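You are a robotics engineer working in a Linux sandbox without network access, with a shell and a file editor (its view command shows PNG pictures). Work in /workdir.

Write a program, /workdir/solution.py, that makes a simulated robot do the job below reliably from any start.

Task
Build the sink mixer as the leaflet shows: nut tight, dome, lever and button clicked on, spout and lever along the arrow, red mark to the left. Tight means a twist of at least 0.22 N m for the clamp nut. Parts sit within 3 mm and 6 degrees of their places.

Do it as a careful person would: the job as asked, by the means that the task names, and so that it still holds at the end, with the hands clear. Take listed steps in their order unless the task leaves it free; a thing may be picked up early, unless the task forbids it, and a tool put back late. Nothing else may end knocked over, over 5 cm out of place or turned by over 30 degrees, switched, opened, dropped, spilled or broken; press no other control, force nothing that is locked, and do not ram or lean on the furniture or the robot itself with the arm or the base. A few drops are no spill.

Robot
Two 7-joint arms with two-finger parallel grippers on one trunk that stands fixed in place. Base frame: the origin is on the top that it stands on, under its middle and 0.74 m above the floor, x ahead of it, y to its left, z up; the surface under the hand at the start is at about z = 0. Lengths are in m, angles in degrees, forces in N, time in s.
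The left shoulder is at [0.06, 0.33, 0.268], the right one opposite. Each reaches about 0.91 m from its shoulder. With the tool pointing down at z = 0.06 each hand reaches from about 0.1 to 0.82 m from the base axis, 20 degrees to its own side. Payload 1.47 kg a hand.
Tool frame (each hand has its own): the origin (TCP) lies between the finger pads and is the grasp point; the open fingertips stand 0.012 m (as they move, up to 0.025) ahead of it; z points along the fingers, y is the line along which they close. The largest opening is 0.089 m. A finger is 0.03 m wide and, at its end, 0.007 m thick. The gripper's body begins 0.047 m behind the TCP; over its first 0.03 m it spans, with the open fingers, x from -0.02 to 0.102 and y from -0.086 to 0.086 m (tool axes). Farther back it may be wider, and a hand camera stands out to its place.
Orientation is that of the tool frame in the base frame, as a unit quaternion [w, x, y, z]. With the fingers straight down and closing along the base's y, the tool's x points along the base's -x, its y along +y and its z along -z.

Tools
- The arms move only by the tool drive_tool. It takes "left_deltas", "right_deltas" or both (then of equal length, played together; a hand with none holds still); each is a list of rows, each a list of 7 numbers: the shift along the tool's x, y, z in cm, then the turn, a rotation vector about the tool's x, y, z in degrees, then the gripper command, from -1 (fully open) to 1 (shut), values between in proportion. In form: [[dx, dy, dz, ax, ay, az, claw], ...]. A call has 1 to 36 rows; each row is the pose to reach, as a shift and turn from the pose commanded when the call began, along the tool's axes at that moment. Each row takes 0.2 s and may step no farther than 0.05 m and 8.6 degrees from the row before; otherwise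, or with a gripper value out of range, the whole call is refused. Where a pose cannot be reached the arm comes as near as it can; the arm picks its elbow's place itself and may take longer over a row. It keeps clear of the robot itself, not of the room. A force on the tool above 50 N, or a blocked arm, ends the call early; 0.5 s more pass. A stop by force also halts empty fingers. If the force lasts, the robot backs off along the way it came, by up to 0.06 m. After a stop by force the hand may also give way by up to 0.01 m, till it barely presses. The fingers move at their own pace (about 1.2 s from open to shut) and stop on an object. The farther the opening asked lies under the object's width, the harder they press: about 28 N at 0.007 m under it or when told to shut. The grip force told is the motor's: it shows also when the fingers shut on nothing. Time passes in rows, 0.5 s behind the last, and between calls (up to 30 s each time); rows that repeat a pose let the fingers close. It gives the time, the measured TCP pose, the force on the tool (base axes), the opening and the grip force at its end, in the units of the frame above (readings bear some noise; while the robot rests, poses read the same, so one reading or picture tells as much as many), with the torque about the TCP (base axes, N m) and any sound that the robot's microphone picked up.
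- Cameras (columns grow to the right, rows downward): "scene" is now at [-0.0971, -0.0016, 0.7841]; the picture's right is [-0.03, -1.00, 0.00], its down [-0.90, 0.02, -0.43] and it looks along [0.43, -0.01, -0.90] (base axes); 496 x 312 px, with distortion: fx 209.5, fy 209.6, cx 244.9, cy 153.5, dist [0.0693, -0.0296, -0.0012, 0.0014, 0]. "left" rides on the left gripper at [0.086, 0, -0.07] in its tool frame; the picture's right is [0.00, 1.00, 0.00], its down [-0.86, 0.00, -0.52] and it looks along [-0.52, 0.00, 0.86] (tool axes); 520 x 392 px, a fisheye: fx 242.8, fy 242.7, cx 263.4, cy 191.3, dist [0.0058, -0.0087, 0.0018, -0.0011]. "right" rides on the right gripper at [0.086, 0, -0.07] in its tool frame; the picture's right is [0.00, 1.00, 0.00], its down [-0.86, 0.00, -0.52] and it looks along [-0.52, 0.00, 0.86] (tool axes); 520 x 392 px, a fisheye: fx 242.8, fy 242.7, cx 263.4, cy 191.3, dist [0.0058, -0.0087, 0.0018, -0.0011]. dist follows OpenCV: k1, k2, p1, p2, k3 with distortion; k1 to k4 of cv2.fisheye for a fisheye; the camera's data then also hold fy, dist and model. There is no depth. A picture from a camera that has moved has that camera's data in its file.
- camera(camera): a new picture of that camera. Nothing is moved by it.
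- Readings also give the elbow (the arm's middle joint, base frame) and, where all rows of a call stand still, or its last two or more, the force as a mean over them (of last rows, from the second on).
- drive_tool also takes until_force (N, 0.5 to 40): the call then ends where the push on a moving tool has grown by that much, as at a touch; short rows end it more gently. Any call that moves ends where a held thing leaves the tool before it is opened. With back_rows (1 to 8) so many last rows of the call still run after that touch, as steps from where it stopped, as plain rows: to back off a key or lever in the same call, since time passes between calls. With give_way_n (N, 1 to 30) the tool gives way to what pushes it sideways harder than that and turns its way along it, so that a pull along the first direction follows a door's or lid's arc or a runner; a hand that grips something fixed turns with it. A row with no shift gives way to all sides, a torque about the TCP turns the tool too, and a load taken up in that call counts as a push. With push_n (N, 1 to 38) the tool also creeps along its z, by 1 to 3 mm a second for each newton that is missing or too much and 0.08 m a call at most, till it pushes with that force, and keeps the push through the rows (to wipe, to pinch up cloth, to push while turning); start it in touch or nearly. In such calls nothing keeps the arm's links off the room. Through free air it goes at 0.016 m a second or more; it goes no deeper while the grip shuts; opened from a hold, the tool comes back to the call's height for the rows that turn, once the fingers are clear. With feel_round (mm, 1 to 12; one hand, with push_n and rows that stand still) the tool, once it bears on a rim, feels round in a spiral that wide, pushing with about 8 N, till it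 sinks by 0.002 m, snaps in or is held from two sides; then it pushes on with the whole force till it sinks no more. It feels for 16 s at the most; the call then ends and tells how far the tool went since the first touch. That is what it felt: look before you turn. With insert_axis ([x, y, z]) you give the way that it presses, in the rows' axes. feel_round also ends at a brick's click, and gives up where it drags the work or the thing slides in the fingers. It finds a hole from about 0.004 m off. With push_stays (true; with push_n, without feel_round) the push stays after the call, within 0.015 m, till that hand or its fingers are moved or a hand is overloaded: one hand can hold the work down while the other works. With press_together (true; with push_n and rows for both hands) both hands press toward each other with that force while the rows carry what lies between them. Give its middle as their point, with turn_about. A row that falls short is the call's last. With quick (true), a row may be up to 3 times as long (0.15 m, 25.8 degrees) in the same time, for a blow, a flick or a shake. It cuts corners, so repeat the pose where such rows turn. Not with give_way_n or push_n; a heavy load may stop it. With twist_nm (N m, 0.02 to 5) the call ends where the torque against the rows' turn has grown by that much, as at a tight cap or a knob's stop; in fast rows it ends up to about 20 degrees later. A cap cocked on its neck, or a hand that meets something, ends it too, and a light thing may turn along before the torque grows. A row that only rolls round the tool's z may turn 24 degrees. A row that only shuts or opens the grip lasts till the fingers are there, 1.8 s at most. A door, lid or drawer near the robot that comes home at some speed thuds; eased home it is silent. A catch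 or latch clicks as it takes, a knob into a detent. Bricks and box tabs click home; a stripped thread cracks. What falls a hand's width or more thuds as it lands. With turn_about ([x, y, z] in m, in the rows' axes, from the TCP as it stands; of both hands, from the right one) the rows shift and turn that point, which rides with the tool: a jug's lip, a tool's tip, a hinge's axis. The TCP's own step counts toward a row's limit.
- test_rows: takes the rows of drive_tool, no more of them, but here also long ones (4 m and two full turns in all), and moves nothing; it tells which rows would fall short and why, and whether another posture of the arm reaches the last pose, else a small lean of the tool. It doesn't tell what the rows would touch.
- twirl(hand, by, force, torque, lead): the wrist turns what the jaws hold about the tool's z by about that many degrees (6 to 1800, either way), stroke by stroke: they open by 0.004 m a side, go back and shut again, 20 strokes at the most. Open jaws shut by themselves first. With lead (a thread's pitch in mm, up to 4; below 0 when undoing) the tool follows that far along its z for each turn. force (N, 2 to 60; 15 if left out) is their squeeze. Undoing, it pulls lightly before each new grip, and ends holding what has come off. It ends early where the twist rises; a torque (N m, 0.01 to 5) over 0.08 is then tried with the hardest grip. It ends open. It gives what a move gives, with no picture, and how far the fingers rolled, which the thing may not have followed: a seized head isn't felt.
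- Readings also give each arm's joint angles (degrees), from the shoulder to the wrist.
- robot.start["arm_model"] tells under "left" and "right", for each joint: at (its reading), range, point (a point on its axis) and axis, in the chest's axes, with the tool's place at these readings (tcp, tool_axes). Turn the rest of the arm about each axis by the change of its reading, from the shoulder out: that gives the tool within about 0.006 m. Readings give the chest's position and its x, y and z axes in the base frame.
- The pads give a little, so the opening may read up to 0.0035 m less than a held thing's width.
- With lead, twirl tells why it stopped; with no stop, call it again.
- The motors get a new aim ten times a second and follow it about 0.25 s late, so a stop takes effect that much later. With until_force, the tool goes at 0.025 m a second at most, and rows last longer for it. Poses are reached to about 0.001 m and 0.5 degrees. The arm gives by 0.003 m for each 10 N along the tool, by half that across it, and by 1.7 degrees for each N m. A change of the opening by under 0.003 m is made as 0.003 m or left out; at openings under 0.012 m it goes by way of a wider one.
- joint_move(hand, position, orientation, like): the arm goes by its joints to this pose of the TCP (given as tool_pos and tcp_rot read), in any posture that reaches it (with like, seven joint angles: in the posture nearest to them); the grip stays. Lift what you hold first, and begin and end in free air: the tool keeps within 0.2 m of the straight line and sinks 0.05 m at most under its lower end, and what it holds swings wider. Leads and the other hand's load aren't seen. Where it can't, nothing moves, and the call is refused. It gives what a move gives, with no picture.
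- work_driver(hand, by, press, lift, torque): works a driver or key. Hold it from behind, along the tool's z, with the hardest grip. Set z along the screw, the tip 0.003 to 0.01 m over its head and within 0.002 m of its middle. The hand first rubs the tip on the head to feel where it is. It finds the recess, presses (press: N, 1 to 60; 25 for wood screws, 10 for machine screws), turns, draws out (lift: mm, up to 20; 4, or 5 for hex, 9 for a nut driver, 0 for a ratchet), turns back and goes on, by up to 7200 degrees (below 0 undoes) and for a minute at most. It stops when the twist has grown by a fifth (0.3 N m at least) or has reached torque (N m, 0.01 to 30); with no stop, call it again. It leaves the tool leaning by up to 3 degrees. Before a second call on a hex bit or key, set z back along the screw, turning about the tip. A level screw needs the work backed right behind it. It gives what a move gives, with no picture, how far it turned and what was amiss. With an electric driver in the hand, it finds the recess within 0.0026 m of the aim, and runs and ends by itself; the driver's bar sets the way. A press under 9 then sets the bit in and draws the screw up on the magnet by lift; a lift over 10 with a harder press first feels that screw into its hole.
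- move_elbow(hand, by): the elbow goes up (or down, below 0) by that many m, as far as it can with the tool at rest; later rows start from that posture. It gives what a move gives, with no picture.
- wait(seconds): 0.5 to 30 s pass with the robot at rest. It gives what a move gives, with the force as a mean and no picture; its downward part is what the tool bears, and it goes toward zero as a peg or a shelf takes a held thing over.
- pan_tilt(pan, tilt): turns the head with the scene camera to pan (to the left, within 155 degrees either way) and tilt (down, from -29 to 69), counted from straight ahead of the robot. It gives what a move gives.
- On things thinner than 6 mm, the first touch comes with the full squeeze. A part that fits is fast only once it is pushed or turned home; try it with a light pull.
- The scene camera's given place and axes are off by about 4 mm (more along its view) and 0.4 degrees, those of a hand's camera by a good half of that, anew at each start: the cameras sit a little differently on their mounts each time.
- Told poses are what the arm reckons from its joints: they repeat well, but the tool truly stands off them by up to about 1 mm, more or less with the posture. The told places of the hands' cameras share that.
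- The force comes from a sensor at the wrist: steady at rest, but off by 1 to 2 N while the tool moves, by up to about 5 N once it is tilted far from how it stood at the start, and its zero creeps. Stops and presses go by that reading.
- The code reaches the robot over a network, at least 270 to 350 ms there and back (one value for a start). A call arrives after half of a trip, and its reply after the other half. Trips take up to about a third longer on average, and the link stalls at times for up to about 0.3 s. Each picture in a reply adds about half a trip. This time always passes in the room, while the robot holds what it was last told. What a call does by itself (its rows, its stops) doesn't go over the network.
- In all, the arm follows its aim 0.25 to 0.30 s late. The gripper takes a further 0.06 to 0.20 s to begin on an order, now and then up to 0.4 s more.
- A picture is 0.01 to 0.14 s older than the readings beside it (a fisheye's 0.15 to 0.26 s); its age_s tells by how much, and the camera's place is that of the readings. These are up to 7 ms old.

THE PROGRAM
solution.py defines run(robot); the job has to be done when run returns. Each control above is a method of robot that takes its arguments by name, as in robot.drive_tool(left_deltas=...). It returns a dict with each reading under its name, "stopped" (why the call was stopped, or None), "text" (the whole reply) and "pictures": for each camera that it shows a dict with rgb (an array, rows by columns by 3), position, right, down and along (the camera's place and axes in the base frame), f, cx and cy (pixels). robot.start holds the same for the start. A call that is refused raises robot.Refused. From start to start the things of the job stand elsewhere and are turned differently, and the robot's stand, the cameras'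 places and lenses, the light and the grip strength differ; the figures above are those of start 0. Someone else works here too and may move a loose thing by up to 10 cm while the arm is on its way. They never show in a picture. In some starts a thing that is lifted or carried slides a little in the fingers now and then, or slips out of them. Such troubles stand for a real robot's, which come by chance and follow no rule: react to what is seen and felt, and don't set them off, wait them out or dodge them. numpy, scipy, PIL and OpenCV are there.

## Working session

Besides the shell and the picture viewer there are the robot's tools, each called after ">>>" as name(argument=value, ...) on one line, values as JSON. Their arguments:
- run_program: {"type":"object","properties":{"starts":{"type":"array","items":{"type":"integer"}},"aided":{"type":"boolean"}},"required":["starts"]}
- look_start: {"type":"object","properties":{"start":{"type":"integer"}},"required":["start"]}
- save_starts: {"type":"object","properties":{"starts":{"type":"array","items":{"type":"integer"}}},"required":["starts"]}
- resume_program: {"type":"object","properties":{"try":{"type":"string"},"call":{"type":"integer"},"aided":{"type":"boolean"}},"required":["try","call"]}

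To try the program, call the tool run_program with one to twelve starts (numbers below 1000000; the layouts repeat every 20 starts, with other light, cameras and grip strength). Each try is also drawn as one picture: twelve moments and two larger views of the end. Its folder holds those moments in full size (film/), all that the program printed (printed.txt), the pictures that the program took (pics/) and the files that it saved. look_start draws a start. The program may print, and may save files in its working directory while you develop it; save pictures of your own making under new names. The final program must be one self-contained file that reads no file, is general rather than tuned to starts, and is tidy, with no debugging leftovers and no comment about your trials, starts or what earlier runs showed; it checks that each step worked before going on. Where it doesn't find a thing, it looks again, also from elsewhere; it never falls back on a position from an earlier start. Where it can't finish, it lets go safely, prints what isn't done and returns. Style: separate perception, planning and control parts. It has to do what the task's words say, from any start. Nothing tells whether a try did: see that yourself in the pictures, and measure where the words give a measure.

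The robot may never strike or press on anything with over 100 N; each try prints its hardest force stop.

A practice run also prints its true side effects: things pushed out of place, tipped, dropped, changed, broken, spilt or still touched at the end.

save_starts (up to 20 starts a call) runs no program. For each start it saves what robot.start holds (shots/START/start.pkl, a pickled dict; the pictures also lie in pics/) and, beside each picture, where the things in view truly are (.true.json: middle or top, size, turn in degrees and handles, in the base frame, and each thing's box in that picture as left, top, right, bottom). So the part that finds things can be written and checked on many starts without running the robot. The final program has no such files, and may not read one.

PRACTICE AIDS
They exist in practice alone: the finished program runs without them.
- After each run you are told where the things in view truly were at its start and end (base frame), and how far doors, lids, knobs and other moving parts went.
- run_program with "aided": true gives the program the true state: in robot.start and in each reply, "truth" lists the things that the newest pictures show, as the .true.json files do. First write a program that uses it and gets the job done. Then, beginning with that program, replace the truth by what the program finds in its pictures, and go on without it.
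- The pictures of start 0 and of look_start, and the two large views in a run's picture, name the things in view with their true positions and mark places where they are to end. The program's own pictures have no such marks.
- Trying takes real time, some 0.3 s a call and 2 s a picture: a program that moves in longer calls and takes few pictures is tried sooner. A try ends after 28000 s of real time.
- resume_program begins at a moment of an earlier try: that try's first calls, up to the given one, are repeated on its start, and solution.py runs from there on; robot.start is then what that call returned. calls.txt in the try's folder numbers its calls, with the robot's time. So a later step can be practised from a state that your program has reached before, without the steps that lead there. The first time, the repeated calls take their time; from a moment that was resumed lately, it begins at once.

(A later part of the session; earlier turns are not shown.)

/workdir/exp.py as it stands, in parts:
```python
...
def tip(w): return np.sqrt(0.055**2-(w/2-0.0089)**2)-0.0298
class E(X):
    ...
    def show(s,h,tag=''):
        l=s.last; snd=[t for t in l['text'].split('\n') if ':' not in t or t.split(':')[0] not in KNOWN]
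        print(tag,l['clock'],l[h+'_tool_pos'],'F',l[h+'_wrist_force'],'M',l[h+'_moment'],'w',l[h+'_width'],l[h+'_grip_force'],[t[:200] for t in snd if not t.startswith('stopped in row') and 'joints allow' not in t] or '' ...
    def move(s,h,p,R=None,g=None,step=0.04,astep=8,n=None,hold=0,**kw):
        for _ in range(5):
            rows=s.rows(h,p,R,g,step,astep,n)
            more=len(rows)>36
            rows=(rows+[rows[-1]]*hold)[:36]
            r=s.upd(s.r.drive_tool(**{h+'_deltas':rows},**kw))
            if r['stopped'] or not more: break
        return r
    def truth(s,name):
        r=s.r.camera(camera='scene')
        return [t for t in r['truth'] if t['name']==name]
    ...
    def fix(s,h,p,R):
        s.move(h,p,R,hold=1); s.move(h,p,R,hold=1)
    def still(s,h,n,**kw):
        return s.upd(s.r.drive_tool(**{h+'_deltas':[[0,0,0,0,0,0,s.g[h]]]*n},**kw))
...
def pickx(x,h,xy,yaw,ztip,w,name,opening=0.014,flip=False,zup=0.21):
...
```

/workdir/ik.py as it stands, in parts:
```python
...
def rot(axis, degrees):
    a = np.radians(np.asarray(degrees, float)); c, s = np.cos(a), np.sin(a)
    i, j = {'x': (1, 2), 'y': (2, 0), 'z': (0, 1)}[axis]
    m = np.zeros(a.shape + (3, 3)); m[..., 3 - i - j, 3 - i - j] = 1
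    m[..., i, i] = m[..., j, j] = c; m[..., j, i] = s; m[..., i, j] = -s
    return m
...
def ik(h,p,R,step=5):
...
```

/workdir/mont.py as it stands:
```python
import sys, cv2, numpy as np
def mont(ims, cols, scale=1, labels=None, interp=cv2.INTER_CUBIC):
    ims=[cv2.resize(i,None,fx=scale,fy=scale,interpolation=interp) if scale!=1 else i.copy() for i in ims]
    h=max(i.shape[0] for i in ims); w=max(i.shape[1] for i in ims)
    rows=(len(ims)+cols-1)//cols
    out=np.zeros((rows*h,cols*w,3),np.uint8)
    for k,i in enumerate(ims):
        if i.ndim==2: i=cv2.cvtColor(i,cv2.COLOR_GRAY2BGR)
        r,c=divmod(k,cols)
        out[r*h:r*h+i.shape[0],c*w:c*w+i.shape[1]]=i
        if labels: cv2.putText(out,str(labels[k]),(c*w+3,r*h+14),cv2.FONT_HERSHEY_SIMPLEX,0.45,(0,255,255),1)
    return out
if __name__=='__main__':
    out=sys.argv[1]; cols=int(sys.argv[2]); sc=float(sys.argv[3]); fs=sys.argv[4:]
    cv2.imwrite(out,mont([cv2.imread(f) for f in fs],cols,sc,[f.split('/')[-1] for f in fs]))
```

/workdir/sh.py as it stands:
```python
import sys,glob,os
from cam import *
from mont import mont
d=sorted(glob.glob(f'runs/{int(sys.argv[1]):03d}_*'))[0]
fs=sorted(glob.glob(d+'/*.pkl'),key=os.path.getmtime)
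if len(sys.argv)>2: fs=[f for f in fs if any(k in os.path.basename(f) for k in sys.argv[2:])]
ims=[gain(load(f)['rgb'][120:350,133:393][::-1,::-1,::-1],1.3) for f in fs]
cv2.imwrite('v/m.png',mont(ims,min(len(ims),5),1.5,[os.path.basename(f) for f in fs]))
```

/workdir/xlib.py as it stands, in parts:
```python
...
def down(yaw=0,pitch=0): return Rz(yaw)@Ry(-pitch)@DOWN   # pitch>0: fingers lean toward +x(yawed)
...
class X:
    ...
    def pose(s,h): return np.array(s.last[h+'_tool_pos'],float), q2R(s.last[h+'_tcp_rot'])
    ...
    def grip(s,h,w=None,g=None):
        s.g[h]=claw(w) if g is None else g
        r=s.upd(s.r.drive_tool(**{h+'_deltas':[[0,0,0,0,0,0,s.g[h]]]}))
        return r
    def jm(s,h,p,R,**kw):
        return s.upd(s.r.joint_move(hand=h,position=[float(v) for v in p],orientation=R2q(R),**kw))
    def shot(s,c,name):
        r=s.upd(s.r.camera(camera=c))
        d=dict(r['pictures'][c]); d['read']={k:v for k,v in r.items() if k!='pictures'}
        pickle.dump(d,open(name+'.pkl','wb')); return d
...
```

```bash
cd /workdir; cat >> ik.py <<'EOF'
def fk(h,q):
    q=np.atleast_2d(np.asarray(q,float)); s=1 if h=='right' else -1; S=np.array([0.06,-s*0.33,0.268])
    R3=rot('z',s*q[:,0])@rot('y',q[:,1])@rot('z',s*q[:,2]); E=S+R3@U
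    R4=R3@rot('y',q[:,3]); W=E+R4@F
    R6=R4@rot('z',s*q[:,4])@rot('y',q[:,5])
    return W+R6@H, R6@rot('z',s*q[:,6]-180), E, W
EOF
python3 - <<'EOF'
from ik import *
from xlib import *
np.set_printoptions(precision=4,suppress=True,linewidth=150)
print(fk('left',[60.8, -29.4, -22.6, 116.7, -10.9, 90.8, -139.3]))
print(fk('right',[83.1, -28.0, -49.1, 119.4, -21.2, 80.5, -138.7]))
a=np.array([108.9, -15.0, -72.7, 122.3, 164.1, -62.9, -146.0])
q=ik('left',np.array([0.3597,0.0503,0.21]),down(90),10); print(q.round())
EOF
cat >> exp.py <<'EOF'
from ik import fk
def jgo(x,h,q,maxstep=45,verbose=False):
    q0=np.array(x.last[h+'_joint angles']); n=int(np.ceil(np.abs(q-q0).max()/maxstep))
    P=fk(h,q0+np.linspace(0,1,30)[:,None]*(q-q0))[0]; print('path min z',P[:,2].min().round(3),'max x',P[:,0].max().round(3))
    for k in range(1,n+1):
        qi=q0+(q-q0)*k/n; p,R,_,_=fk(h,qi); t0=x.last['clock']
        r=x.jm(h,p[0],R[0],like=[float(v) for v in qi])
        if verbose or r['stopped'] or np.abs(qi-r[h+'_joint angles']).max()>10: print('go',h,np.round(qi),r[h+'_joint angles'],round(r['clock']-t0,1),r['stopped'])
def go(x,h,p,R,flip=False,verbose=False):
    q=ik(h,np.array(p,float),R,2)
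    c=np.abs(q[:,2])*0.5+(np.abs(np.abs(q[:,4])-165) if flip else np.abs(q[:,4]))+np.maximum(np.abs(q[:,0]-30)-80,0)+2*np.maximum(np.abs(q[:,6])-150,0)
    q=q[np.argmin(c)]; t0=x.last['clock']
    try:
        r=x.jm(h,p,R,like=[float(v) for v in q])
        if verbose or r['stopped'] or np.abs(q-r[h+'_joint angles']).max()>10: print('go',h,np.round(q),r[h+'_joint angles'],round(r['clock']-t0,1),r['stopped'])
    except x.r.Refused:
        jgo(x,h,q,verbose=True)
EOF
```

```text
(array([[0.3539, 0.1675, 0.3809]]), array([[[-1.    ,  0.0003, -0.0001],
        [ 0.0003,  1.    ,  0.0007],
        [ 0.0001,  0.0007, -1.    ]]]), array([[0.028 , 0.4285, 0.5471]]), array([[0.2964, 0.2169, 0.6278]]))
(array([[ 0.4254, -0.1821,  0.3106]]), array([[[-1.    ,  0.0013,  0.0008],
        [ 0.0013,  1.    , -0.0018],
        [-0.0008, -0.0018, -1.    ]]]), array([[ 0.0865, -0.4412,  0.5428]]), array([[ 0.368 , -0.2318,  0.5574]]))
[[ 119.   85. -117.  124.   69.  109. -100.]
 [ 131.   60. -110.  126.   54.   87.  -90.]
 [ 139.   42. -110.  128.   41.   74.  -80.]
 [ 149.   28. -114.  130.   28.   66.  -70.]
 [ 166.   18. -127.  130.   16.   61.  -60.]
 [-155.   11. -162.  131.    4.   59.  -50.]
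 [ -99.   13.  144.  131.   -9.   60.  -40.]
 [ -72.   21.  120.  130.  -21.   63.  -30.]
 [ -59.   33.  111.  129.  -33.   68.  -20.]
 [ -50.   48.  109.  127.  -46.   78.  -10.]
 [ -41.   68.  112.  125.  -60.   94.    0.]
 [ -24.   99.  125.  123.  -78.  124.   10.]
 [ -61.  -85.   63.  124.   69.  109. -100.]
 [ -49.  -60.   70.  126.   54.   87.  -90.]
 [ -41.  -42.   70.  128.   41.   74.  -80.]
 [ -31.  -28.   66.  130.   28.   66.  -70.]
 [ -14.  -18.   53.  130.   16.   61.  -60.]
 [  25.  -11.   18.  131.    4.   59.  -50.]
 [  81.  -13.  -36.  131.   -9.   60.  -40.]
 [ 108.  -21.  -60.  130.  -21.   63.  -30.]
 [ 121.  -33.  -69.  129.  -33.   68.  -20.]
 [ 130.  -48.  -71.  127.  -46.   78.  -10.]
 [ 139.  -68.  -68.  125.  -60.   94.    0.]
 [ 156.  -99.  -55.  123.  -78.  124.   10.]
 [  96.   62.  -99.  103. -119.  -91.   80.]
 [  96.   47.  -87.  101. -132.  -80.   90.]
 [  93.   36.  -74.   99. -143.  -73.  100.]
 [  85.   28.  -59.   98. -155.  -69.  110.]
 [  71.   22.  -38.   97. -166.  -66.  120.]
 [   8.   24.   47.   97.  161.  -67.  150.]
 [  -3.   31.   65.   98.  150.  -70.  160.]
 [  -8.   40.   79.  100.  139.  -76.  170.]
 [ -84.  -62.   81.  103. -119.  -91.   80.]
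 [ -84.  -47.   93.  101. -132.  -80.   90.]
 [ -87.  -36.  106.   99. -143.  -73.  100.]
 [ -95.  -28.  121.   98. -155.  -69.  110.]
 [-109.  -22.  142.   97. -166.  -66.  120.]
 [-172.  -24. -133.   97.  161.  -67.  150.]
 [ 172.  -40. -101.  100.  139.  -76.  170.]]
```

>>> run_program(starts=[0], aided=true)

```text
start 0: the program crashed; ended at 28 s after 16 calls; force stops 0; side effects: tap plinth is still touched; picture: runs/012_start0/film.png
truly, at the start (base frame, m): base ring middle [0.189, 0.269, 0.005], turned 114.0 degrees; slip ring middle [0.324, 0.41, 0.021], turned -75.0 degrees; swivel spout middle [0.495, 0.35, 0.021], turned -177.0 degrees; slip ring middle [0.347, 0.323, 0.021], turned -75.0 degrees; tap cartridge middle [0.241, -0.167, 0.033], turned -170.0 degrees; clamp nut middle [0.318, -0.307, 0.011], turned -8.0 degrees; dome cover middle [0.119, -0.143, 0.008], turned -8.0 degrees; tap lever middle [0.379, -0.15, 0.014], turned -106.0 degrees; index button middle [0.314, -0.24, 0.008], turned 18.0 degrees; mixer leaflet middle [0.662, 0.045, 0.133], turned -91.0 degrees; ring rest middle [0.335, 0.367, 0.012], turned -75.0 degrees
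truly, at the end (base frame, m): base ring middle [0.532, 0.156, 0.269], turned 98.0 degrees; slip ring middle [0.324, 0.41, 0.021], turned -75.0 degrees; swivel spout middle [0.495, 0.35, 0.021], turned -177.0 degrees; slip ring middle [0.347, 0.323, 0.021], turned -75.0 degrees; tap cartridge middle [0.241, -0.167, 0.033], turned -170.0 degrees; clamp nut middle [0.318, -0.307, 0.011], turned -8.0 degrees; dome cover middle [0.119, -0.143, 0.008], turned -8.0 degrees; tap lever middle [0.379, -0.15, 0.014], turned -106.0 degrees; index button middle [0.314, -0.24, 0.008], turned 18.0 degrees; mixer leaflet middle [0.662, 0.045, 0.133], turned -91.0 degrees; ring rest middle [0.335, 0.367, 0.012], turned -75.0 degrees
go left [ 108.  -13.  -73.  122.  166.  -63. -148.] [110.0, -15.0, -73.6, 122.2, 163.9, -63.1, -145.7] 4.5 None
near 15.0 [0.1896, 0.2691, 0.1196] F [-0.6, 0.0, 0.0] M [-0.01, -0.07, 0.0] w 0.0719 0.0 
down 18.8 [0.1886, 0.2685, 0.0231] F [0.4, 0.0, 0.8] M [0.0, 0.05, 0.0] w 0.0719 0.0 
grip 21.0 [0.1888, 0.2687, 0.0233] F [0.1, 0.2, 1.0] M [0.0, 0.01, 0.01] w 0.0568 26.9 
lifted 25.1 [0.3321, 0.2014, 0.2103] F [-0.2, -0.1, 0.3] M [0.01, -0.03, 0.0] w 0.0568 26.9 
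path min z 0.21 max x 0.556
go left [ 100.  -18.  -59.  125.  118.  -33. -115.] [99.2, -17.9, -58.1, 125.7, 117.6, -32.5, -115.0] 2.7 None
Traceback (most recent call last):
  File "/workdir/exp.py", line 73, in go
    r=x.jm(h,p,R,like=[float(v) for v in q])
  File "/workdir/xlib.py", line 40, in jm
    return s.upd(s.r.joint_move(hand=h,position=[float(v) for v in p],orientation=R2q(R),**kw))
                 ~~~~~~~~~~~~~~^^^^^^^^^^^^^^^^^^^^^^^^^^^^^^^^^^^^^^^^^^^^^^^^^^^^^^^^^^^^^^^
Refused: it found no way there; nothing moved

During handling of the above exception, another exception occurred:

Traceback (most recent call last):
  File "solution.py", line 8, in run
    go(x,h,[*B,0.21],down(90),verbose=True)
    ~~^^^^^^^^^^^^^^^^^^^^^^^^^^^^^^^^^^^^^
  File "/workdir/exp.py", line 76, in go
    jgo(x,h,q,verbose=True)
    ~~~^^^^^^^^^^^^^^^^^^^^
  File "/workdir/exp.py", line 66, in jgo
    r=x.jm(h,p[0],R[0],like=[float(v) for v in qi])
  File "/workdir/xlib.py", line 40, in jm
    return s.upd(s.r.joint_move(hand=h,position=[float(v) for v in p],orientation=R2q(R),**kw))
                 ~~~~~~~~~~~~~~^^^^^^^^^^^^^^^^^^^^^^^^^^^^^^^^^^^^^^^^^^^^^^^^^^^^^^^^^^^^^^^
Refused: it found no way there; nothing moved
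```

```bash
cd /workdir; cat runs/012_start0/calls.txt | cut -c1-260; cat > solution.py <<'EOF'
import sys; sys.path.insert(0,'/workdir')
from exp import *
def run(robot):
    x=E(robot); h='left'; x.g[h]=1
    q=ik(h,np.array([*B,0.21]),down(90),2); c=np.abs(q[:,2])*0.5+np.abs(q[:,4])+np.maximum(np.abs(q[:,0]-30)-80,0); q=q[np.argmin(c)]
    q0=np.array(x.last[h+'_joint angles']); print(q0,q.round())
    for f in np.linspace(0.1,1,10):
        qi=q0+f*(q-q0); p,R,_,_=fk(h,qi); t0=x.last['clock']
        try:
            r=x.jm(h,p[0],R[0],like=[float(v) for v in qi]); print(qi.round(),p[0].round(3),r[h+'_joint angles'],round(r['clock']-t0,1))
        except robot.Refused as e: print(qi.round(),p[0].round(3),e)
EOF
```

```text
1 6.6 s joint_move
2 6.9 s camera
3 8.6 s drive_tool
4 13.1 s joint_move
5 15.0 s drive_tool
6 16.3 s drive_tool
7 16.6 s camera
8 18.8 s drive_tool
9 21.0 s drive_tool
10 21.4 s camera
11 23.0 s drive_tool
12 25.1 s drive_tool
13 25.5 s camera
14 27.8 s joint_move
```

>>> resume_program(try="012_start0", call=16, aided=true)

```text
refused: call: 1 to 14 in that try
```

>>> resume_program(try="012_start0", call=14, aided=true)

```text
start 0: the program ran to its end; ended at 41 s after 10 calls; force stops 0; side effects: tap plinth is still touched; picture: runs/013_start0/film.png
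truly, at the start (base frame, m): base ring middle [0.189, 0.269, 0.005], turned 114.0 degrees; slip ring middle [0.324, 0.41, 0.021], turned -75.0 degrees; swivel spout middle [0.495, 0.35, 0.021], turned -177.0 degrees; slip ring middle [0.347, 0.323, 0.021], turned -75.0 degrees; tap cartridge middle [0.241, -0.167, 0.033], turned -170.0 degrees; clamp nut middle [0.318, -0.307, 0.011], turned -8.0 degrees; dome cover middle [0.119, -0.143, 0.008], turned -8.0 degrees; tap lever middle [0.379, -0.15, 0.014], turned -106.0 degrees; index button middle [0.314, -0.24, 0.008], turned 18.0 degrees; mixer leaflet middle [0.662, 0.045, 0.133], turned -91.0 degrees; ring rest middle [0.335, 0.367, 0.012], turned -75.0 degrees
truly, at the end (base frame, m): base ring middle [0.359, 0.058, 0.193], turned 34.0 degrees; slip ring middle [0.324, 0.41, 0.021], turned -75.0 degrees; swivel spout middle [0.495, 0.35, 0.021], turned -177.0 degrees; slip ring middle [0.347, 0.323, 0.021], turned -75.0 degrees; tap cartridge middle [0.241, -0.167, 0.033], turned -170.0 degrees; clamp nut middle [0.318, -0.307, 0.011], turned -8.0 degrees; dome cover middle [0.119, -0.143, 0.008], turned -8.0 degrees; tap lever middle [0.379, -0.15, 0.014], turned -106.0 degrees; index button middle [0.314, -0.24, 0.008], turned 18.0 degrees; mixer leaflet middle [0.662, 0.045, 0.133], turned -91.0 degrees; ring rest middle [0.335, 0.367, 0.012], turned -75.0 degrees
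[ 100.   -18.2  -58.7  125.6  117.4  -32.9 -114.5] [ 49. -10.  -6. 131.  -1.  59. -46.]
[  95.  -17.  -53.  126.  106.  -24. -108.] [0.547 0.125 0.321] [93.4, -17.1, -52.3, 126.3, 106.0, -22.9, -108.0] 1.4
[  90.  -17.  -48.  127.   94.  -14. -101.] [0.557 0.083 0.355] [88.7, -16.0, -47.5, 125.8, 97.0, -13.7, -104.1] 1.3
[ 85. -16. -43. 127.  82.  -5. -94.] [0.548 0.038 0.378] [83.7, -15.5, -42.1, 127.0, 83.6, -4.6, -95.5] 1.3
[ 80. -15. -38. 128.  70.   4. -87.] [ 0.526 -0.003  0.385] [79.7, -15.0, -37.6, 127.5, 70.9, 4.1, -87.8] 1.4
[ 75. -14. -32. 128.  58.  13. -80.] [ 0.494 -0.036  0.376] [75.1, -14.2, -32.9, 128.2, 57.6, 13.4, -80.1] 1.3
[ 69. -13. -27. 129.  46.  22. -73.] [ 0.458 -0.054  0.351] [68.1, -13.3, -25.9, 128.7, 47.3, 22.8, -74.2] 1.3
[ 64. -13. -22. 129.  34.  32. -67.] [ 0.423 -0.055  0.315] [64.8, -12.6, -22.2, 129.4, 34.3, 31.6, -66.7] 1.4
[ 59. -12. -16. 130.  23.  41. -60.] [ 0.393 -0.037  0.275] [61.8, -11.9, -18.9, 129.9, 21.9, 40.7, -59.5] 1.3
[ 54. -11. -11. 130.  11.  50. -53.] [ 0.371 -0.     0.238] [55.4, -11.1, -12.3, 130.5, 10.5, 49.9, -52.9] 1.4
[ 49. -10.  -6. 131.  -1.  59. -46.] [0.36 0.05 0.21] [53.0, -10.4, -9.6, 131.2, -2.0, 59.1, -45.2] 1.3
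```

```bash
cd /workdir; cat >> exp.py <<'EOF'
def inhand(x,h,name,tag=''):
    r=x.r.camera(camera=h); p,R=x.pose(h)
    ts=[t for t in r['truth'] if t['name']==name]
    if not ts: print(tag,'not seen'); return
    t=min(ts,key=lambda t:np.linalg.norm(np.array(t['centre'])-p))
    print(tag,'in hand',(R.T@(np.array(t['centre'])-p)*1000).round(1),{k:v for k,v in t.items() if k not in('name','box','box_px')})
    return t
EOF
cat > solution.py <<'EOF'
import sys; sys.path.insert(0,'/workdir')
from exp import *
def run(robot):
    x=E(robot); h='left'; x.g[h]=1
    q=ik(h,np.array([*B,0.21]),down(90),2); c=np.abs(q[:,2])*0.5+np.abs(q[:,4])+np.maximum(np.abs(q[:,0]-30)-80,0); q=q[np.argmin(c)]
    q0=np.array(x.last[h+'_joint angles']); inhand(x,h,'base ring')
    for f in np.linspace(0.1,1,10):
        qi=q0+f*(q-q0); p,R,_,_=fk(h,qi); t0=x.last['clock']
        r=x.jm(h,p[0],R[0],like=[float(v) for v in qi]); inhand(x,h,'base ring',r['clock'])
    x.shot(h,'end')
    for k in range(4):
        x.upd(robot.wait(seconds=10)); inhand(x,h,'base ring','wait')
    x.shot(h,'end2')
EOF
```

```text
(no output)
```

>>> resume_program(try="012_start0", call=14, aided=true)

```text
start 0: the program ran to its end; ended at 94 s after 31 calls; force stops 0; side effects: tap plinth is still touched; picture: runs/014_start0/film.png
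truly, at the start (base frame, m): base ring middle [0.189, 0.269, 0.005], turned 114.0 degrees; slip ring middle [0.324, 0.41, 0.021], turned -75.0 degrees; swivel spout middle [0.495, 0.35, 0.021], turned -177.0 degrees; slip ring middle [0.347, 0.323, 0.021], turned -75.0 degrees; tap cartridge middle [0.241, -0.167, 0.033], turned -170.0 degrees; clamp nut middle [0.318, -0.307, 0.011], turned -8.0 degrees; dome cover middle [0.119, -0.143, 0.008], turned -8.0 degrees; tap lever middle [0.379, -0.15, 0.014], turned -106.0 degrees; index button middle [0.314, -0.24, 0.008], turned 18.0 degrees; mixer leaflet middle [0.662, 0.045, 0.133], turned -91.0 degrees; ring rest middle [0.335, 0.367, 0.012], turned -75.0 degrees
truly, at the end (base frame, m): base ring middle [0.359, 0.051, 0.192], turned 34.0 degrees; slip ring middle [0.324, 0.41, 0.021], turned -75.0 degrees; swivel spout middle [0.495, 0.35, 0.021], turned -177.0 degrees; slip ring middle [0.347, 0.323, 0.021], turned -75.0 degrees; tap cartridge middle [0.241, -0.167, 0.033], turned -170.0 degrees; clamp nut middle [0.318, -0.307, 0.011], turned -8.0 degrees; dome cover middle [0.119, -0.143, 0.008], turned -8.0 degrees; tap lever middle [0.379, -0.15, 0.014], turned -106.0 degrees; index button middle [0.314, -0.24, 0.008], turned 18.0 degrees; mixer leaflet middle [0.662, 0.045, 0.133], turned -91.0 degrees; ring rest middle [0.335, 0.367, 0.012], turned -75.0 degrees
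 in hand [-0.7  0.8 18.3] {'centre': [0.532, 0.155, 0.269], 'size': [0.058, 0.058, 0.01], 'yaw': 98.0, 'tilt': 45, 'foot_top_z': [0.237, 0.301]}
29.2 in hand [-0.2 -0.5 18.3] {'centre': [0.561, 0.119, 0.31], 'size': [0.058, 0.058, 0.01], 'yaw': 87.0, 'tilt': 55, 'foot_top_z': [0.274, 0.346]}
31.1 in hand [-0.5  1.4 18.1] {'centre': [0.569, 0.074, 0.346], 'size': [0.058, 0.058, 0.01], 'yaw': 75.0, 'tilt': 61, 'foot_top_z': [0.308, 0.383]}
32.9 in hand [-5.6 -0.7 19.6] {'centre': [0.56, 0.028, 0.366], 'size': [0.058, 0.058, 0.01], 'yaw': 63.0, 'tilt': 64, 'foot_top_z': [0.328, 0.404]}
34.9 in hand [-1.4 -0.5 17.8] {'centre': [0.536, -0.015, 0.376], 'size': [0.058, 0.058, 0.01], 'yaw': 52.0, 'tilt': 64, 'foot_top_z': [0.339, 0.414]}
36.8 in hand [-0.3 -0.7 17.6] {'centre': [0.502, -0.049, 0.366], 'size': [0.058, 0.058, 0.01], 'yaw': 44.0, 'tilt': 59, 'foot_top_z': [0.33, 0.402]}
38.7 in hand [-1.  -0.  17.9] {'centre': [0.463, -0.067, 0.339], 'size': [0.058, 0.058, 0.01], 'yaw': 38.0, 'tilt': 51, 'foot_top_z': [0.306, 0.372]}
40.5 in hand [-0.8 -0.7 18.3] {'centre': [0.426, -0.066, 0.301], 'size': [0.058, 0.058, 0.01], 'yaw': 35.0, 'tilt': 41, 'foot_top_z': [0.272, 0.331]}
42.5 in hand [-0.9  0.3 18.1] {'centre': [0.394, -0.045, 0.259], 'size': [0.058, 0.058, 0.01], 'yaw': 33.0, 'tilt': 29, 'foot_top_z': [0.236, 0.282]}
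44.4 in hand [-1.7  0.2 18.3] {'centre': [0.371, -0.004, 0.22], 'size': [0.058, 0.058, 0.01], 'yaw': 33.0, 'tilt': 15, 'foot_top_z': [0.205, 0.235]}
46.3 in hand [-0.9  0.4 17.4] {'centre': [0.359, 0.051, 0.192], 'size': [0.058, 0.058, 0.01], 'yaw': 34.0, 'tilt': 0, 'foot_top_z': [0.187, 0.197]}
wait in hand [-1.2  0.4 17.5] {'centre': [0.359, 0.051, 0.192], 'size': [0.058, 0.058, 0.01], 'yaw': 34.0, 'tilt': 0, 'foot_top_z': [0.187, 0.197]}
wait in hand [-1.2  0.4 17.5] {'centre': [0.359, 0.051, 0.192], 'size': [0.058, 0.058, 0.01], 'yaw': 34.0, 'tilt': 0, 'foot_top_z': [0.187, 0.197]}
wait in hand [-1.2  0.4 17.5] {'centre': [0.359, 0.051, 0.192], 'size': [0.058, 0.058, 0.01], 'yaw': 34.0, 'tilt': 0, 'foot_top_z': [0.187, 0.197]}
wait in hand [-1.2  0.4 17.5] {'centre': [0.359, 0.051, 0.192], 'size': [0.058, 0.058, 0.01], 'yaw': 34.0, 'tilt': 0, 'foot_top_z': [0.187, 0.197]}
```

```bash
cd /workdir; tail -3 runs/014_start0/calls.txt; cat > solution.py <<'EOF'
import sys; sys.path.insert(0,'/workdir')
from exp import *
def run(robot):
    x=E(robot); h='left'; x.g[h]=1
    x.fix(h,[*B,0.174],down(90)); x.show(h,'above'); x.shot(h,'base_above'); inhand(x,h,'base ring')
    x.move(h,[*B,0.102],down(90),step=0.004,until_force=3); x.show(h,'in'); x.shot(h,'base_in'); inhand(x,h,'base ring')
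    assert x.pose(h)[0][2]<0.11
    x.grip(h,0.07); x.show(h,'open'); x.shot(h,'base_open')
    x.move(h,[*B,0.2],down(90)); x.show(h,'up'); x.shot(h,'base_done')
    print(x.truth('base ring'))
    t=x.truth('slip ring')[0]
    pickx(x,h,t['centre'][:2],t['yaw']+135,0.0185,0.0504,'slip')
    go(x,h,[*B,0.21],down(90))
    x.fix(h,[*B,0.174],down(90)); x.show(h,'above'); x.shot(h,'slip_above'); inhand(x,h,'slip ring')
    x.move(h,[*B,0.102],down(90),step=0.003,until_force=3); x.show(h,'in'); x.shot(h,'slip_in'); inhand(x,h,'slip ring')
EOF
```

```text
43 92.4 s wait
44 92.7 s camera
45 93.3 s camera
```

>>> resume_program(try="014_start0", call=36, aided=true)

```text
start 0: the program ran to its end; ended at 85 s after 30 calls; force stops 0; side effects: tap slip is still touched; picture: runs/015_start0/film.png
truly, at the start (base frame, m): base ring middle [0.189, 0.269, 0.005], turned 114.0 degrees; slip ring middle [0.324, 0.41, 0.021], turned -75.0 degrees; swivel spout middle [0.495, 0.35, 0.021], turned -177.0 degrees; slip ring middle [0.347, 0.323, 0.021], turned -75.0 degrees; tap cartridge middle [0.241, -0.167, 0.033], turned -170.0 degrees; clamp nut middle [0.318, -0.307, 0.011], turned -8.0 degrees; dome cover middle [0.119, -0.143, 0.008], turned -8.0 degrees; tap lever middle [0.379, -0.15, 0.014], turned -106.0 degrees; index button middle [0.314, -0.24, 0.008], turned 18.0 degrees; mixer leaflet middle [0.662, 0.045, 0.133], turned -91.0 degrees; ring rest middle [0.335, 0.367, 0.012], turned -75.0 degrees
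truly, at the end (base frame, m): base ring middle [0.36, 0.05, 0.035], turned 24.0 degrees; slip ring middle [0.36, 0.049, 0.146], turned -45.0 degrees; swivel spout middle [0.495, 0.35, 0.021], turned -177.0 degrees; slip ring middle [0.347, 0.323, 0.021], turned -75.0 degrees; tap cartridge middle [0.241, -0.167, 0.033], turned -170.0 degrees; clamp nut middle [0.318, -0.307, 0.011], turned -8.0 degrees; dome cover middle [0.119, -0.143, 0.008], turned -8.0 degrees; tap lever middle [0.379, -0.15, 0.014], turned -106.0 degrees; index button middle [0.314, -0.24, 0.008], turned 18.0 degrees; mixer leaflet middle [0.662, 0.045, 0.133], turned -91.0 degrees; ring rest middle [0.335, 0.367, 0.012], turned -75.0 degrees
above 50.0 [0.3601, 0.0501, 0.1748] F [0.0, 0.0, 0.2] M [0.0, 0.0, 0.01] w 0.0568 27.2 
 in hand [-1.   0.1 17.8] {'centre': [0.36, 0.051, 0.157], 'size': [0.058, 0.058, 0.01], 'yaw': 34.0, 'tilt': 0, 'foot_top_z': [0.152, 0.162]}
in 56.0 [0.3596, 0.0496, 0.1045] F [0.3, -0.8, 0.0] M [-0.03, 0.03, 0.0] w 0.0568 27.4 
 in hand [-0.4 -0.3 17.5] {'centre': [0.36, 0.05, 0.087], 'size': [0.058, 0.058, 0.01], 'yaw': 33.0, 'tilt': 0, 'foot_top_z': [0.082, 0.092]}
open 58.5 [0.3596, 0.0506, 0.1049] F [0.1, -0.1, 0.5] M [0.02, 0.01, 0.01] w 0.0699 0.0 
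up 60.5 [0.36, 0.0502, 0.2] F [-0.4, 0.3, 0.9] M [-0.04, -0.06, 0.0] w 0.0699 0.1 
[{'name': 'base ring', 'centre': [0.36, 0.05, 0.035], 'size': [0.058, 0.058, 0.01], 'yaw': 24.0, 'tilt': 0, 'foot_top_z': [0.03, 0.04]}]
down 70.5 [0.3239, 0.4105, 0.0416] F [0.2, 0.0, 0.4] M [0.01, 0.04, 0.02] w 0.0641 0.1 
grip 72.8 [0.3239, 0.4104, 0.0417] F [0.2, -0.1, 0.7] M [0.02, 0.03, 0.01] w 0.0499 27.3 
lifted 75.2 [0.324, 0.4101, 0.2101] F [-0.1, 0.2, 0.0] M [-0.03, -0.02, 0.01] w 0.0499 27.0 
above 81.3 [0.359, 0.0505, 0.1741] F [-0.4, 0.1, 0.5] M [0.0, -0.06, 0.01] w 0.0499 27.2 
 in hand [ 1.5  0.  21.1] {'centre': [0.359, 0.049, 0.153], 'size': [0.05, 0.05, 0.005], 'yaw': -45.0, 'tilt': 0, 'foot_top_z': [0.15, 0.155]}
in 84.1 [0.3601, 0.0504, 0.1675] F [-0.3, -0.1, 0.9] M [0.07, -0.05, 0.01] w 0.0499 27.5 
 in hand [ 1.4  0.1 21.5] {'centre': [0.36, 0.049, 0.146], 'size': [0.05, 0.05, 0.005], 'yaw': -45.0, 'tilt': 1, 'foot_top_z': [0.143, 0.149]}
```

```bash
cd /workdir; python3 sh.py 15; tail -5 runs/015_start0/calls.txt
```

```text
62 81.6 s camera
63 82.2 s camera
64 84.1 s drive_tool
65 84.4 s camera
66 84.9 s camera
```

View /workdir/v/m.png

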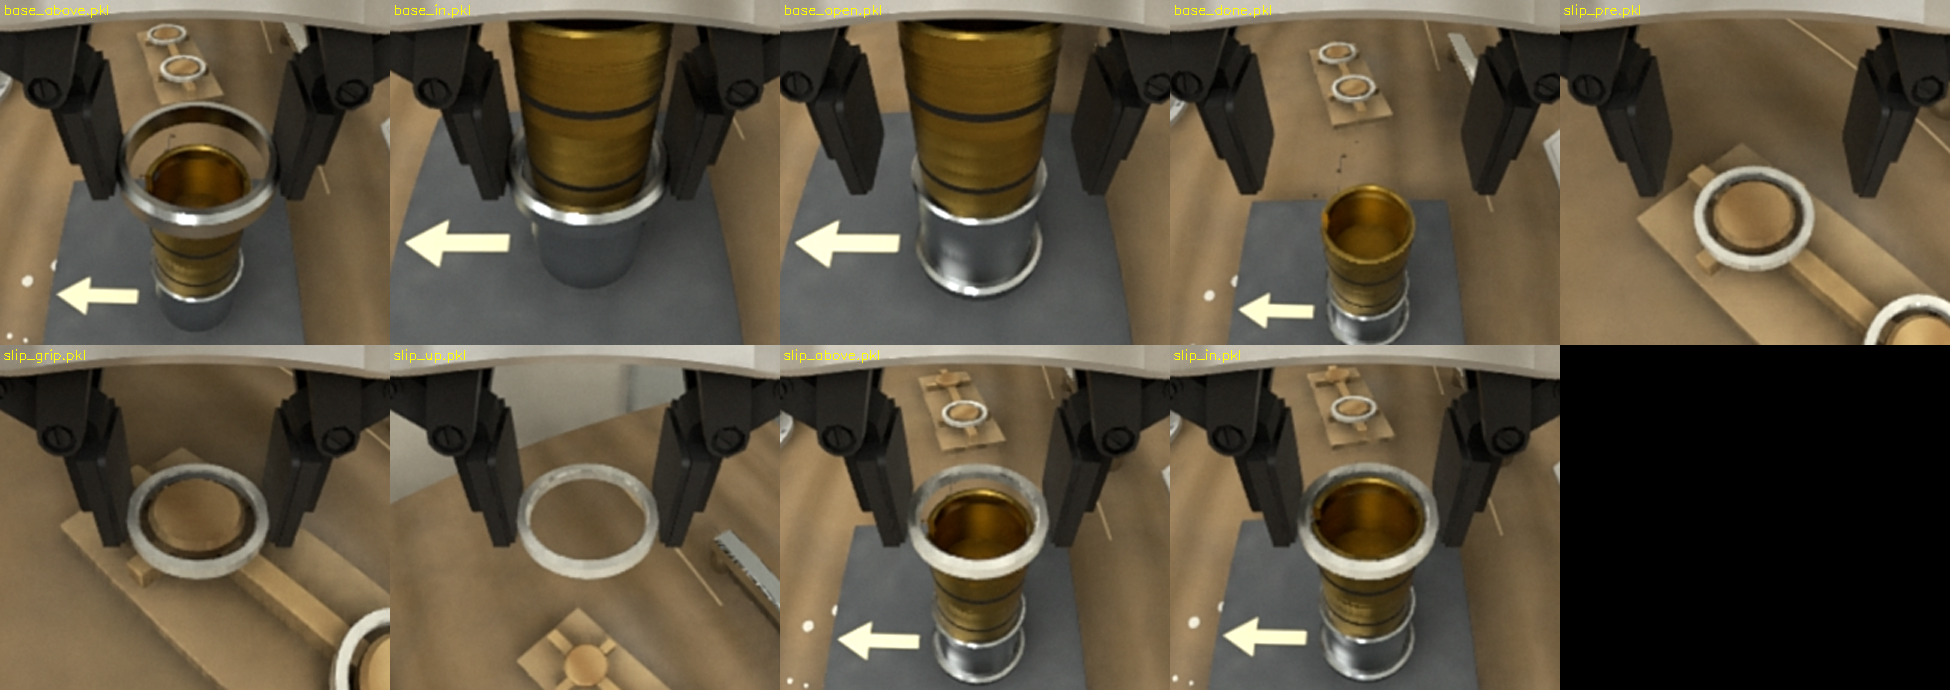

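```bash
cd /workdir; cat > solution.py <<'EOF'
import sys; sys.path.insert(0,'/workdir')
from exp import *
def run(robot):
    x=E(robot); h='left'; x.g[h]=1
    x.show(h,'start')
    for k in range(6):
        p,R=x.pose(h)
        x.move(h,p-[0,0,0.001],R,hold=3); x.show(h,'push'); inhand(x,h,'slip ring')
        if x.last[h+'_wrist_force'][2]>8: break
    x.shot(h,'slip_push')
    x.still(h,6,push_n=8,feel_round=3); x.show(h,'feel'); inhand(x,h,'slip ring'); x.shot(h,'slip_feel')
EOF
```

```text
(no output)
```

>>> resume_program(try="015_start0", call=66, aided=true)

```text
start 0: the program ran to its end; ended at 117 s after 12 calls; force stops 0; side effects: tap slip is still touched; picture: runs/016_start0/film.png
truly, at the start (base frame, m): base ring middle [0.189, 0.269, 0.005], turned 114.0 degrees; slip ring middle [0.324, 0.41, 0.021], turned -75.0 degrees; swivel spout middle [0.495, 0.35, 0.021], turned -177.0 degrees; slip ring middle [0.347, 0.323, 0.021], turned -75.0 degrees; tap cartridge middle [0.241, -0.167, 0.033], turned -170.0 degrees; clamp nut middle [0.318, -0.307, 0.011], turned -8.0 degrees; dome cover middle [0.119, -0.143, 0.008], turned -8.0 degrees; tap lever middle [0.379, -0.15, 0.014], turned -106.0 degrees; index button middle [0.314, -0.24, 0.008], turned 18.0 degrees; mixer leaflet middle [0.662, 0.045, 0.133], turned -91.0 degrees; ring rest middle [0.335, 0.367, 0.012], turned -75.0 degrees
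truly, at the end (base frame, m): base ring middle [0.36, 0.05, 0.035], turned 24.0 degrees; slip ring middle [0.36, 0.05, 0.088], turned -42.0 degrees; swivel spout middle [0.495, 0.35, 0.021], turned -177.0 degrees; slip ring middle [0.347, 0.323, 0.021], turned -75.0 degrees; tap cartridge middle [0.241, -0.167, 0.033], turned -170.0 degrees; clamp nut middle [0.318, -0.307, 0.011], turned -8.0 degrees; dome cover middle [0.119, -0.143, 0.008], turned -8.0 degrees; tap lever middle [0.379, -0.15, 0.014], turned -106.0 degrees; index button middle [0.314, -0.24, 0.008], turned 18.0 degrees; mixer leaflet middle [0.662, 0.045, 0.133], turned -91.0 degrees; ring rest middle [0.335, 0.367, 0.012], turned -75.0 degrees
start 89.0 [0.3599, 0.0507, 0.1089] F [-0.7, 0.2, 0.9] M [-0.01, -0.08, 0.01] w 0.0499 26.8 ['taken']
push 90.9 [0.3599, 0.0507, 0.1089] F [-1.6, 0.6, 3.1] M [0.08, -0.11, 0.02] w 0.0499 27.3 
 in hand [ 0.8 -0.1 20.9] {'centre': [0.36, 0.05, 0.088], 'size': [0.05, 0.05, 0.005], 'yaw': -45.0, 'tilt': 0, 'foot_top_z': [0.085, 0.09]}
push 93.2 [0.3599, 0.0507, 0.1089] F [-2.5, 1.3, 5.7] M [0.05, -0.12, -0.04] w 0.0499 27.9 
 in hand [ 0.8 -0.1 20.9] {'centre': [0.36, 0.05, 0.088], 'size': [0.05, 0.05, 0.005], 'yaw': -45.0, 'tilt': 0, 'foot_top_z': [0.085, 0.09]}
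push 95.4 [0.3599, 0.0507, 0.1089] F [-3.5, 2.5, 7.7] M [-0.01, -0.22, -0.04] w 0.0499 27.1 
 in hand [ 0.7 -0.1 20.9] {'centre': [0.36, 0.05, 0.088], 'size': [0.05, 0.05, 0.005], 'yaw': -45.0, 'tilt': 0, 'foot_top_z': [0.085, 0.09]}
push 97.6 [0.3599, 0.0507, 0.1088] F [-5.2, 4.0, 11.8] M [0.05, 0.11, -0.04] w 0.0499 27.1 
 in hand [ 0.7 -0.1 20.8] {'centre': [0.36, 0.05, 0.088], 'size': [0.05, 0.05, 0.005], 'yaw': -45.0, 'tilt': 0, 'foot_top_z': [0.085, 0.09]}
feel 115.8 [0.3606, 0.0519, 0.1066] F [-3.2, -7.9, 7.6] M [-0.25, -0.05, 0.12] w 0.0499 27.6 ['the left tool went since the first touch: [0.0004, 0.001, -0.0018]']
 in hand [ 1.5  0.2 18.6] {'centre': [0.36, 0.05, 0.088], 'size': [0.05, 0.05, 0.005], 'yaw': -41.0, 'tilt': 0, 'foot_top_z': [0.085, 0.09]}
```

```bash
cd /workdir; cat >> exp.py <<'EOF'
def ax(t,d):
    a=np.radians(t['yaw']-90); return np.array(t['centre'][:2])-d*np.array([np.cos(a),np.sin(a)])
def rel(x,h,d,n=1,hold=0,**kw):
    p,R=x.pose(h); v=R.T@np.array(d,float)*100
    rows=[[*map(float,v*k/n),0,0,0,x.g[h]] for k in range(1,n+1)]
    return x.upd(x.r.drive_tool(**{h+'_deltas':rows+[rows[-1]]*hold},**kw))
EOF
cat > solution.py <<'EOF'
import sys; sys.path.insert(0,'/workdir')
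from exp import *
def run(robot):
    x=E(robot); h='left'; x.g[h]=1
    x.show(h,'start'); assert x.pose(h)[0][2]<0.11
    x.grip(h,0.064); x.move(h,[*B,0.2],down(90)); x.shot(h,'slip_done')
    t=x.truth('swivel spout')[0]; print(t)
    pickx(x,h,ax(t,0.0735),t['yaw']-90-180+360,0.008,0.0504,'spout',zup=0.23)
    inhand(x,h,'swivel spout'); x.upd(robot.wait(seconds=1)); x.show(h,'weigh')
    go(x,h,[*B,0.23],down(BYAW),verbose=True)
    x.fix(h,[*B,0.186],down(BYAW)); x.show(h,'above'); x.shot(h,'spout_above'); inhand(x,h,'swivel spout')
    rel(x,h,[0,0,-0.068],n=17,until_force=6); x.show(h,'in'); x.shot(h,'spout_in'); inhand(x,h,'swivel spout')
EOF
```

```text
(no output)
```

>>> resume_program(try="015_start0", call=66, aided=true)

```text
start 0: the program ran to its end; ended at 124 s after 23 calls; force stops 0; side effects: none; picture: runs/017_start0/film.png
truly, at the start (base frame, m): base ring middle [0.189, 0.269, 0.005], turned 114.0 degrees; slip ring middle [0.324, 0.41, 0.021], turned -75.0 degrees; swivel spout middle [0.495, 0.35, 0.021], turned -177.0 degrees; slip ring middle [0.347, 0.323, 0.021], turned -75.0 degrees; tap cartridge middle [0.241, -0.167, 0.033], turned -170.0 degrees; clamp nut middle [0.318, -0.307, 0.011], turned -8.0 degrees; dome cover middle [0.119, -0.143, 0.008], turned -8.0 degrees; tap lever middle [0.379, -0.15, 0.014], turned -106.0 degrees; index button middle [0.314, -0.24, 0.008], turned 18.0 degrees; mixer leaflet middle [0.662, 0.045, 0.133], turned -91.0 degrees; ring rest middle [0.335, 0.367, 0.012], turned -75.0 degrees
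truly, at the end (base frame, m): base ring middle [0.36, 0.05, 0.035], turned 24.0 degrees; slip ring middle [0.36, 0.05, 0.088], turned -45.0 degrees; swivel spout middle [0.498, 0.34, 0.021], turned -178.0 degrees; slip ring middle [0.347, 0.323, 0.021], turned -75.0 degrees; tap cartridge middle [0.241, -0.167, 0.033], turned -170.0 degrees; clamp nut middle [0.318, -0.307, 0.011], turned -8.0 degrees; dome cover middle [0.119, -0.143, 0.008], turned -8.0 degrees; tap lever middle [0.379, -0.15, 0.014], turned -106.0 degrees; index button middle [0.314, -0.24, 0.008], turned 18.0 degrees; mixer leaflet middle [0.662, 0.045, 0.133], turned -91.0 degrees; ring rest middle [0.335, 0.367, 0.012], turned -75.0 degrees
start 89.0 [0.3601, 0.0506, 0.1086] F [-0.7, 0.2, 0.9] M [-0.01, -0.08, 0.01] w 0.0499 27.4 ['taken']
{'name': 'swivel spout', 'centre': [0.495, 0.35, 0.021], 'size': [0.05, 0.197, 0.042], 'yaw': -177.0, 'tilt': 0, 'foot_top_z': [0.0, 0.042]}
go left [  8.  -3.  -1. 126.  -0.  58. 100.] [18.7, -3.7, -11.6, 125.9, -0.8, 57.5, 100.4] 4.0 None
down 102.3 [0.4988, 0.276, 0.0307] F [-0.4, -0.3, 0.4] M [0.05, -0.07, 0.01] w 0.0641 0.1 
grip 104.5 [0.4986, 0.2761, 0.031] F [-1.4, 0.1, 0.7] M [-0.05, -0.11, 0.01] w 0.0499 27.8 
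lifted 107.0 [0.4989, 0.2761, 0.2269] F [-0.4, -0.2, 0.1] M [0.03, -0.06, 0.0] w 0.0133 1.2 
 in hand [ 64.4   2.4 205.7] {'centre': [0.498, 0.34, 0.021], 'size': [0.05, 0.197, 0.042], 'yaw': -178.0, 'tilt': 0, 'foot_top_z': [0.0, 0.042]}
weigh 109.9 [0.4991, 0.276, 0.2272] F [-0.5, 0.3, 0.9] M [-0.04, -0.08, 0.01] w 0.0 18.8 
go left [  40.  -11.    3.  129.    1.   63. -138.] [42.9, -11.3, 0.2, 128.7, -0.2, 62.5, -137.3] 5.8 None
above 118.5 [0.3599, 0.0502, 0.1852] F [-0.3, 0.0, 0.5] M [0.01, -0.05, 0.01] w 0.0 18.2 
 in hand [-133.5  291.3  165.4] {'centre': [0.498, 0.34, 0.021], 'size': [0.05, 0.197, 0.042], 'yaw': -178.0, 'tilt': 0, 'foot_top_z': [0.0, 0.042]}
in 123.1 [0.3593, 0.0502, 0.1401] F [-0.6, 0.6, 1.1] M [-0.04, -0.07, 0.01] w 0.0 18.7 
 in hand [-134.   291.5  120.3] {'centre': [0.498, 0.34, 0.021], 'size': [0.05, 0.197, 0.042], 'yaw': -178.0, 'tilt': 0, 'foot_top_z': [0.0, 0.042]}
```

```bash
cd /workdir; grep -n "" runs/017_start0/calls.txt | tail -25; cat > solution.py <<'EOF'
import sys; sys.path.insert(0,'/workdir')
from exp import *
def run(robot):
    x=E(robot); h='left'; x.g[h]=1
    x.show(h,'start')
    for k in range(6):
        rel(x,h,[0,0,0.008],n=2,hold=2); x.show(h,'up'); inhand(x,h,'swivel spout'); x.shot(h,f'up{k}')
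EOF
```

```text
65:65 84.4 s camera
66:66 89.0 s camera
67:67 90.7 s drive_tool
68:68 92.1 s drive_tool
69:69 92.5 s camera
70:70 93.0 s camera
71:71 94.3 s drive_tool
72:72 98.3 s joint_move
73:73 100.0 s drive_tool
74:74 100.4 s camera
75:75 102.3 s drive_tool
76:76 104.5 s drive_tool
77:77 104.9 s camera
78:78 107.0 s drive_tool
79:79 107.3 s camera
80:80 107.8 s camera
81:81 109.9 s wait
82:82 115.7 s joint_move
83:83 117.2 s drive_tool
84:84 118.5 s drive_tool
85:85 118.9 s camera
86:86 119.4 s camera
87:87 123.1 s drive_tool
88:88 123.4 s camera
89:89 124.0 s camera
```

>>> resume_program(try="017_start0", call=77, aided=true)

```text
start 0: the program ran to its end; ended at 122 s after 18 calls; force stops 0; side effects: tap spout is still touched; picture: runs/018_start0/film.png
truly, at the start (base frame, m): base ring middle [0.189, 0.269, 0.005], turned 114.0 degrees; slip ring middle [0.324, 0.41, 0.021], turned -75.0 degrees; swivel spout middle [0.495, 0.35, 0.021], turned -177.0 degrees; slip ring middle [0.347, 0.323, 0.021], turned -75.0 degrees; tap cartridge middle [0.241, -0.167, 0.033], turned -170.0 degrees; clamp nut middle [0.318, -0.307, 0.011], turned -8.0 degrees; dome cover middle [0.119, -0.143, 0.008], turned -8.0 degrees; tap lever middle [0.379, -0.15, 0.014], turned -106.0 degrees; index button middle [0.314, -0.24, 0.008], turned 18.0 degrees; mixer leaflet middle [0.662, 0.045, 0.133], turned -91.0 degrees; ring rest middle [0.335, 0.367, 0.012], turned -75.0 degrees
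truly, at the end (base frame, m): base ring middle [0.36, 0.05, 0.035], turned 24.0 degrees; slip ring middle [0.36, 0.05, 0.088], turned -45.0 degrees; swivel spout middle [0.495, 0.35, 0.048], turned -177.0 degrees; slip ring middle [0.347, 0.323, 0.021], turned -75.0 degrees; tap cartridge middle [0.241, -0.167, 0.033], turned -170.0 degrees; clamp nut middle [0.318, -0.307, 0.011], turned -8.0 degrees; dome cover middle [0.119, -0.143, 0.008], turned -8.0 degrees; tap lever middle [0.379, -0.15, 0.014], turned -106.0 degrees; index button middle [0.314, -0.24, 0.008], turned 18.0 degrees; ring rest middle [0.335, 0.367, 0.012], turned -75.0 degrees; mixer leaflet middle [0.662, 0.045, 0.133], turned -91.0 degrees
start 104.9 [0.4985, 0.2762, 0.0312] F [-1.9, -0.2, 1.3] M [0.11, -0.16, 0.09] w 0.0499 27.2 ['taken']
up 106.8 [0.4989, 0.276, 0.0391] F [-0.7, 0.3, -1.0] M [-0.09, -0.05, 0.05] w 0.0499 27.8 
 in hand [75.   0.1 13.4] {'centre': [0.495, 0.351, 0.026], 'size': [0.05, 0.197, 0.042], 'yaw': -177.0, 'tilt': 3, 'foot_top_z': [0.0, 0.051]}
up 109.6 [0.499, 0.2759, 0.0471] F [0.0, 0.3, -1.1] M [-0.1, 0.0, 0.02] w 0.0499 27.6 
 in hand [75.2 -0.  17.3] {'centre': [0.495, 0.351, 0.03], 'size': [0.05, 0.197, 0.042], 'yaw': -177.0, 'tilt': 6, 'foot_top_z': [0.0, 0.06]}
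up 112.4 [0.4986, 0.2761, 0.0556] F [-0.4, 0.2, -1.3] M [-0.07, -0.03, 0.04] w 0.0499 27.2 
 in hand [74.9  0.4 20.8] {'centre': [0.495, 0.351, 0.035], 'size': [0.05, 0.197, 0.042], 'yaw': -177.0, 'tilt': 8, 'foot_top_z': [-0.001, 0.07]}
up 115.1 [0.499, 0.2757, 0.063] F [-0.8, 0.0, -0.9] M [-0.06, -0.05, 0.06] w 0.0499 27.5 
 in hand [75.3  0.  24.3] {'centre': [0.495, 0.351, 0.039], 'size': [0.05, 0.197, 0.042], 'yaw': -177.0, 'tilt': 11, 'foot_top_z': [-0.001, 0.078]}
up 117.8 [0.499, 0.2761, 0.0714] F [-0.4, 0.2, -0.8] M [-0.01, 0.0, 0.05] w 0.0499 28.3 
 in hand [73.9 -0.1 28.6] {'centre': [0.495, 0.35, 0.043], 'size': [0.05, 0.197, 0.042], 'yaw': -177.0, 'tilt': 14, 'foot_top_z': [-0.001, 0.087]}
up 120.6 [0.4986, 0.2759, 0.0796] F [-0.2, -0.4, -1.1] M [0.0, 0.0, 0.03] w 0.0499 28.3 
 in hand [74.   0.2 32. ] {'centre': [0.495, 0.35, 0.048], 'size': [0.05, 0.197, 0.042], 'yaw': -177.0, 'tilt': 17, 'foot_top_z': [-0.001, 0.097]}
```

```bash
cd /workdir; cat > solution.py <<'EOF'
import sys; sys.path.insert(0,'/workdir')
from exp import *
def weigh(x,h,tag):
    r=x.upd(x.r.wait(seconds=2)); print(tag,r[h+'_mean force'],r[h+'_moment'])
def run(robot):
    x=E(robot); h='left'; x.g[h]=1
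    t=x.truth('swivel spout')[0]
    rel(x,h,[0,0,0.008],n=2,hold=2); weigh(x,h,'pivot'); rel(x,h,[0,0,-0.008],n=2,hold=2)
    x.grip(h,0.064); weigh(x,h,'zero'); rel(x,h,[0,0,0.06],n=2)
    xy=ax(t,0.0735-0.052); R=x.pose(h)[1]
    x.grip(h,0.04); x.move(h,[*xy,0.09],R); x.move(h,[*xy,0.016+tip(0.024)],R,step=0.01,hold=1); x.shot(h,'pre')
    x.grip(h,g=1); x.show(h,'grip'); x.shot(h,'grip')
    x.move(h,[*xy,0.24],R); weigh(x,h,'lifted'); inhand(x,h,'swivel spout'); x.shot(h,'up')
    assert x.last[h+'_width']>0.02
    P=B+0.052*np.array([-np.cos(np.radians(BYAW)),-np.sin(np.radians(BYAW))])
    go(x,h,[*P,0.24],down(BYAW),verbose=True)
    x.fix(h,[*P,0.195],down(BYAW)); x.show(h,'above'); x.shot(h,'spout_above'); inhand(x,h,'swivel spout')
EOF
```

```text
(no output)
```

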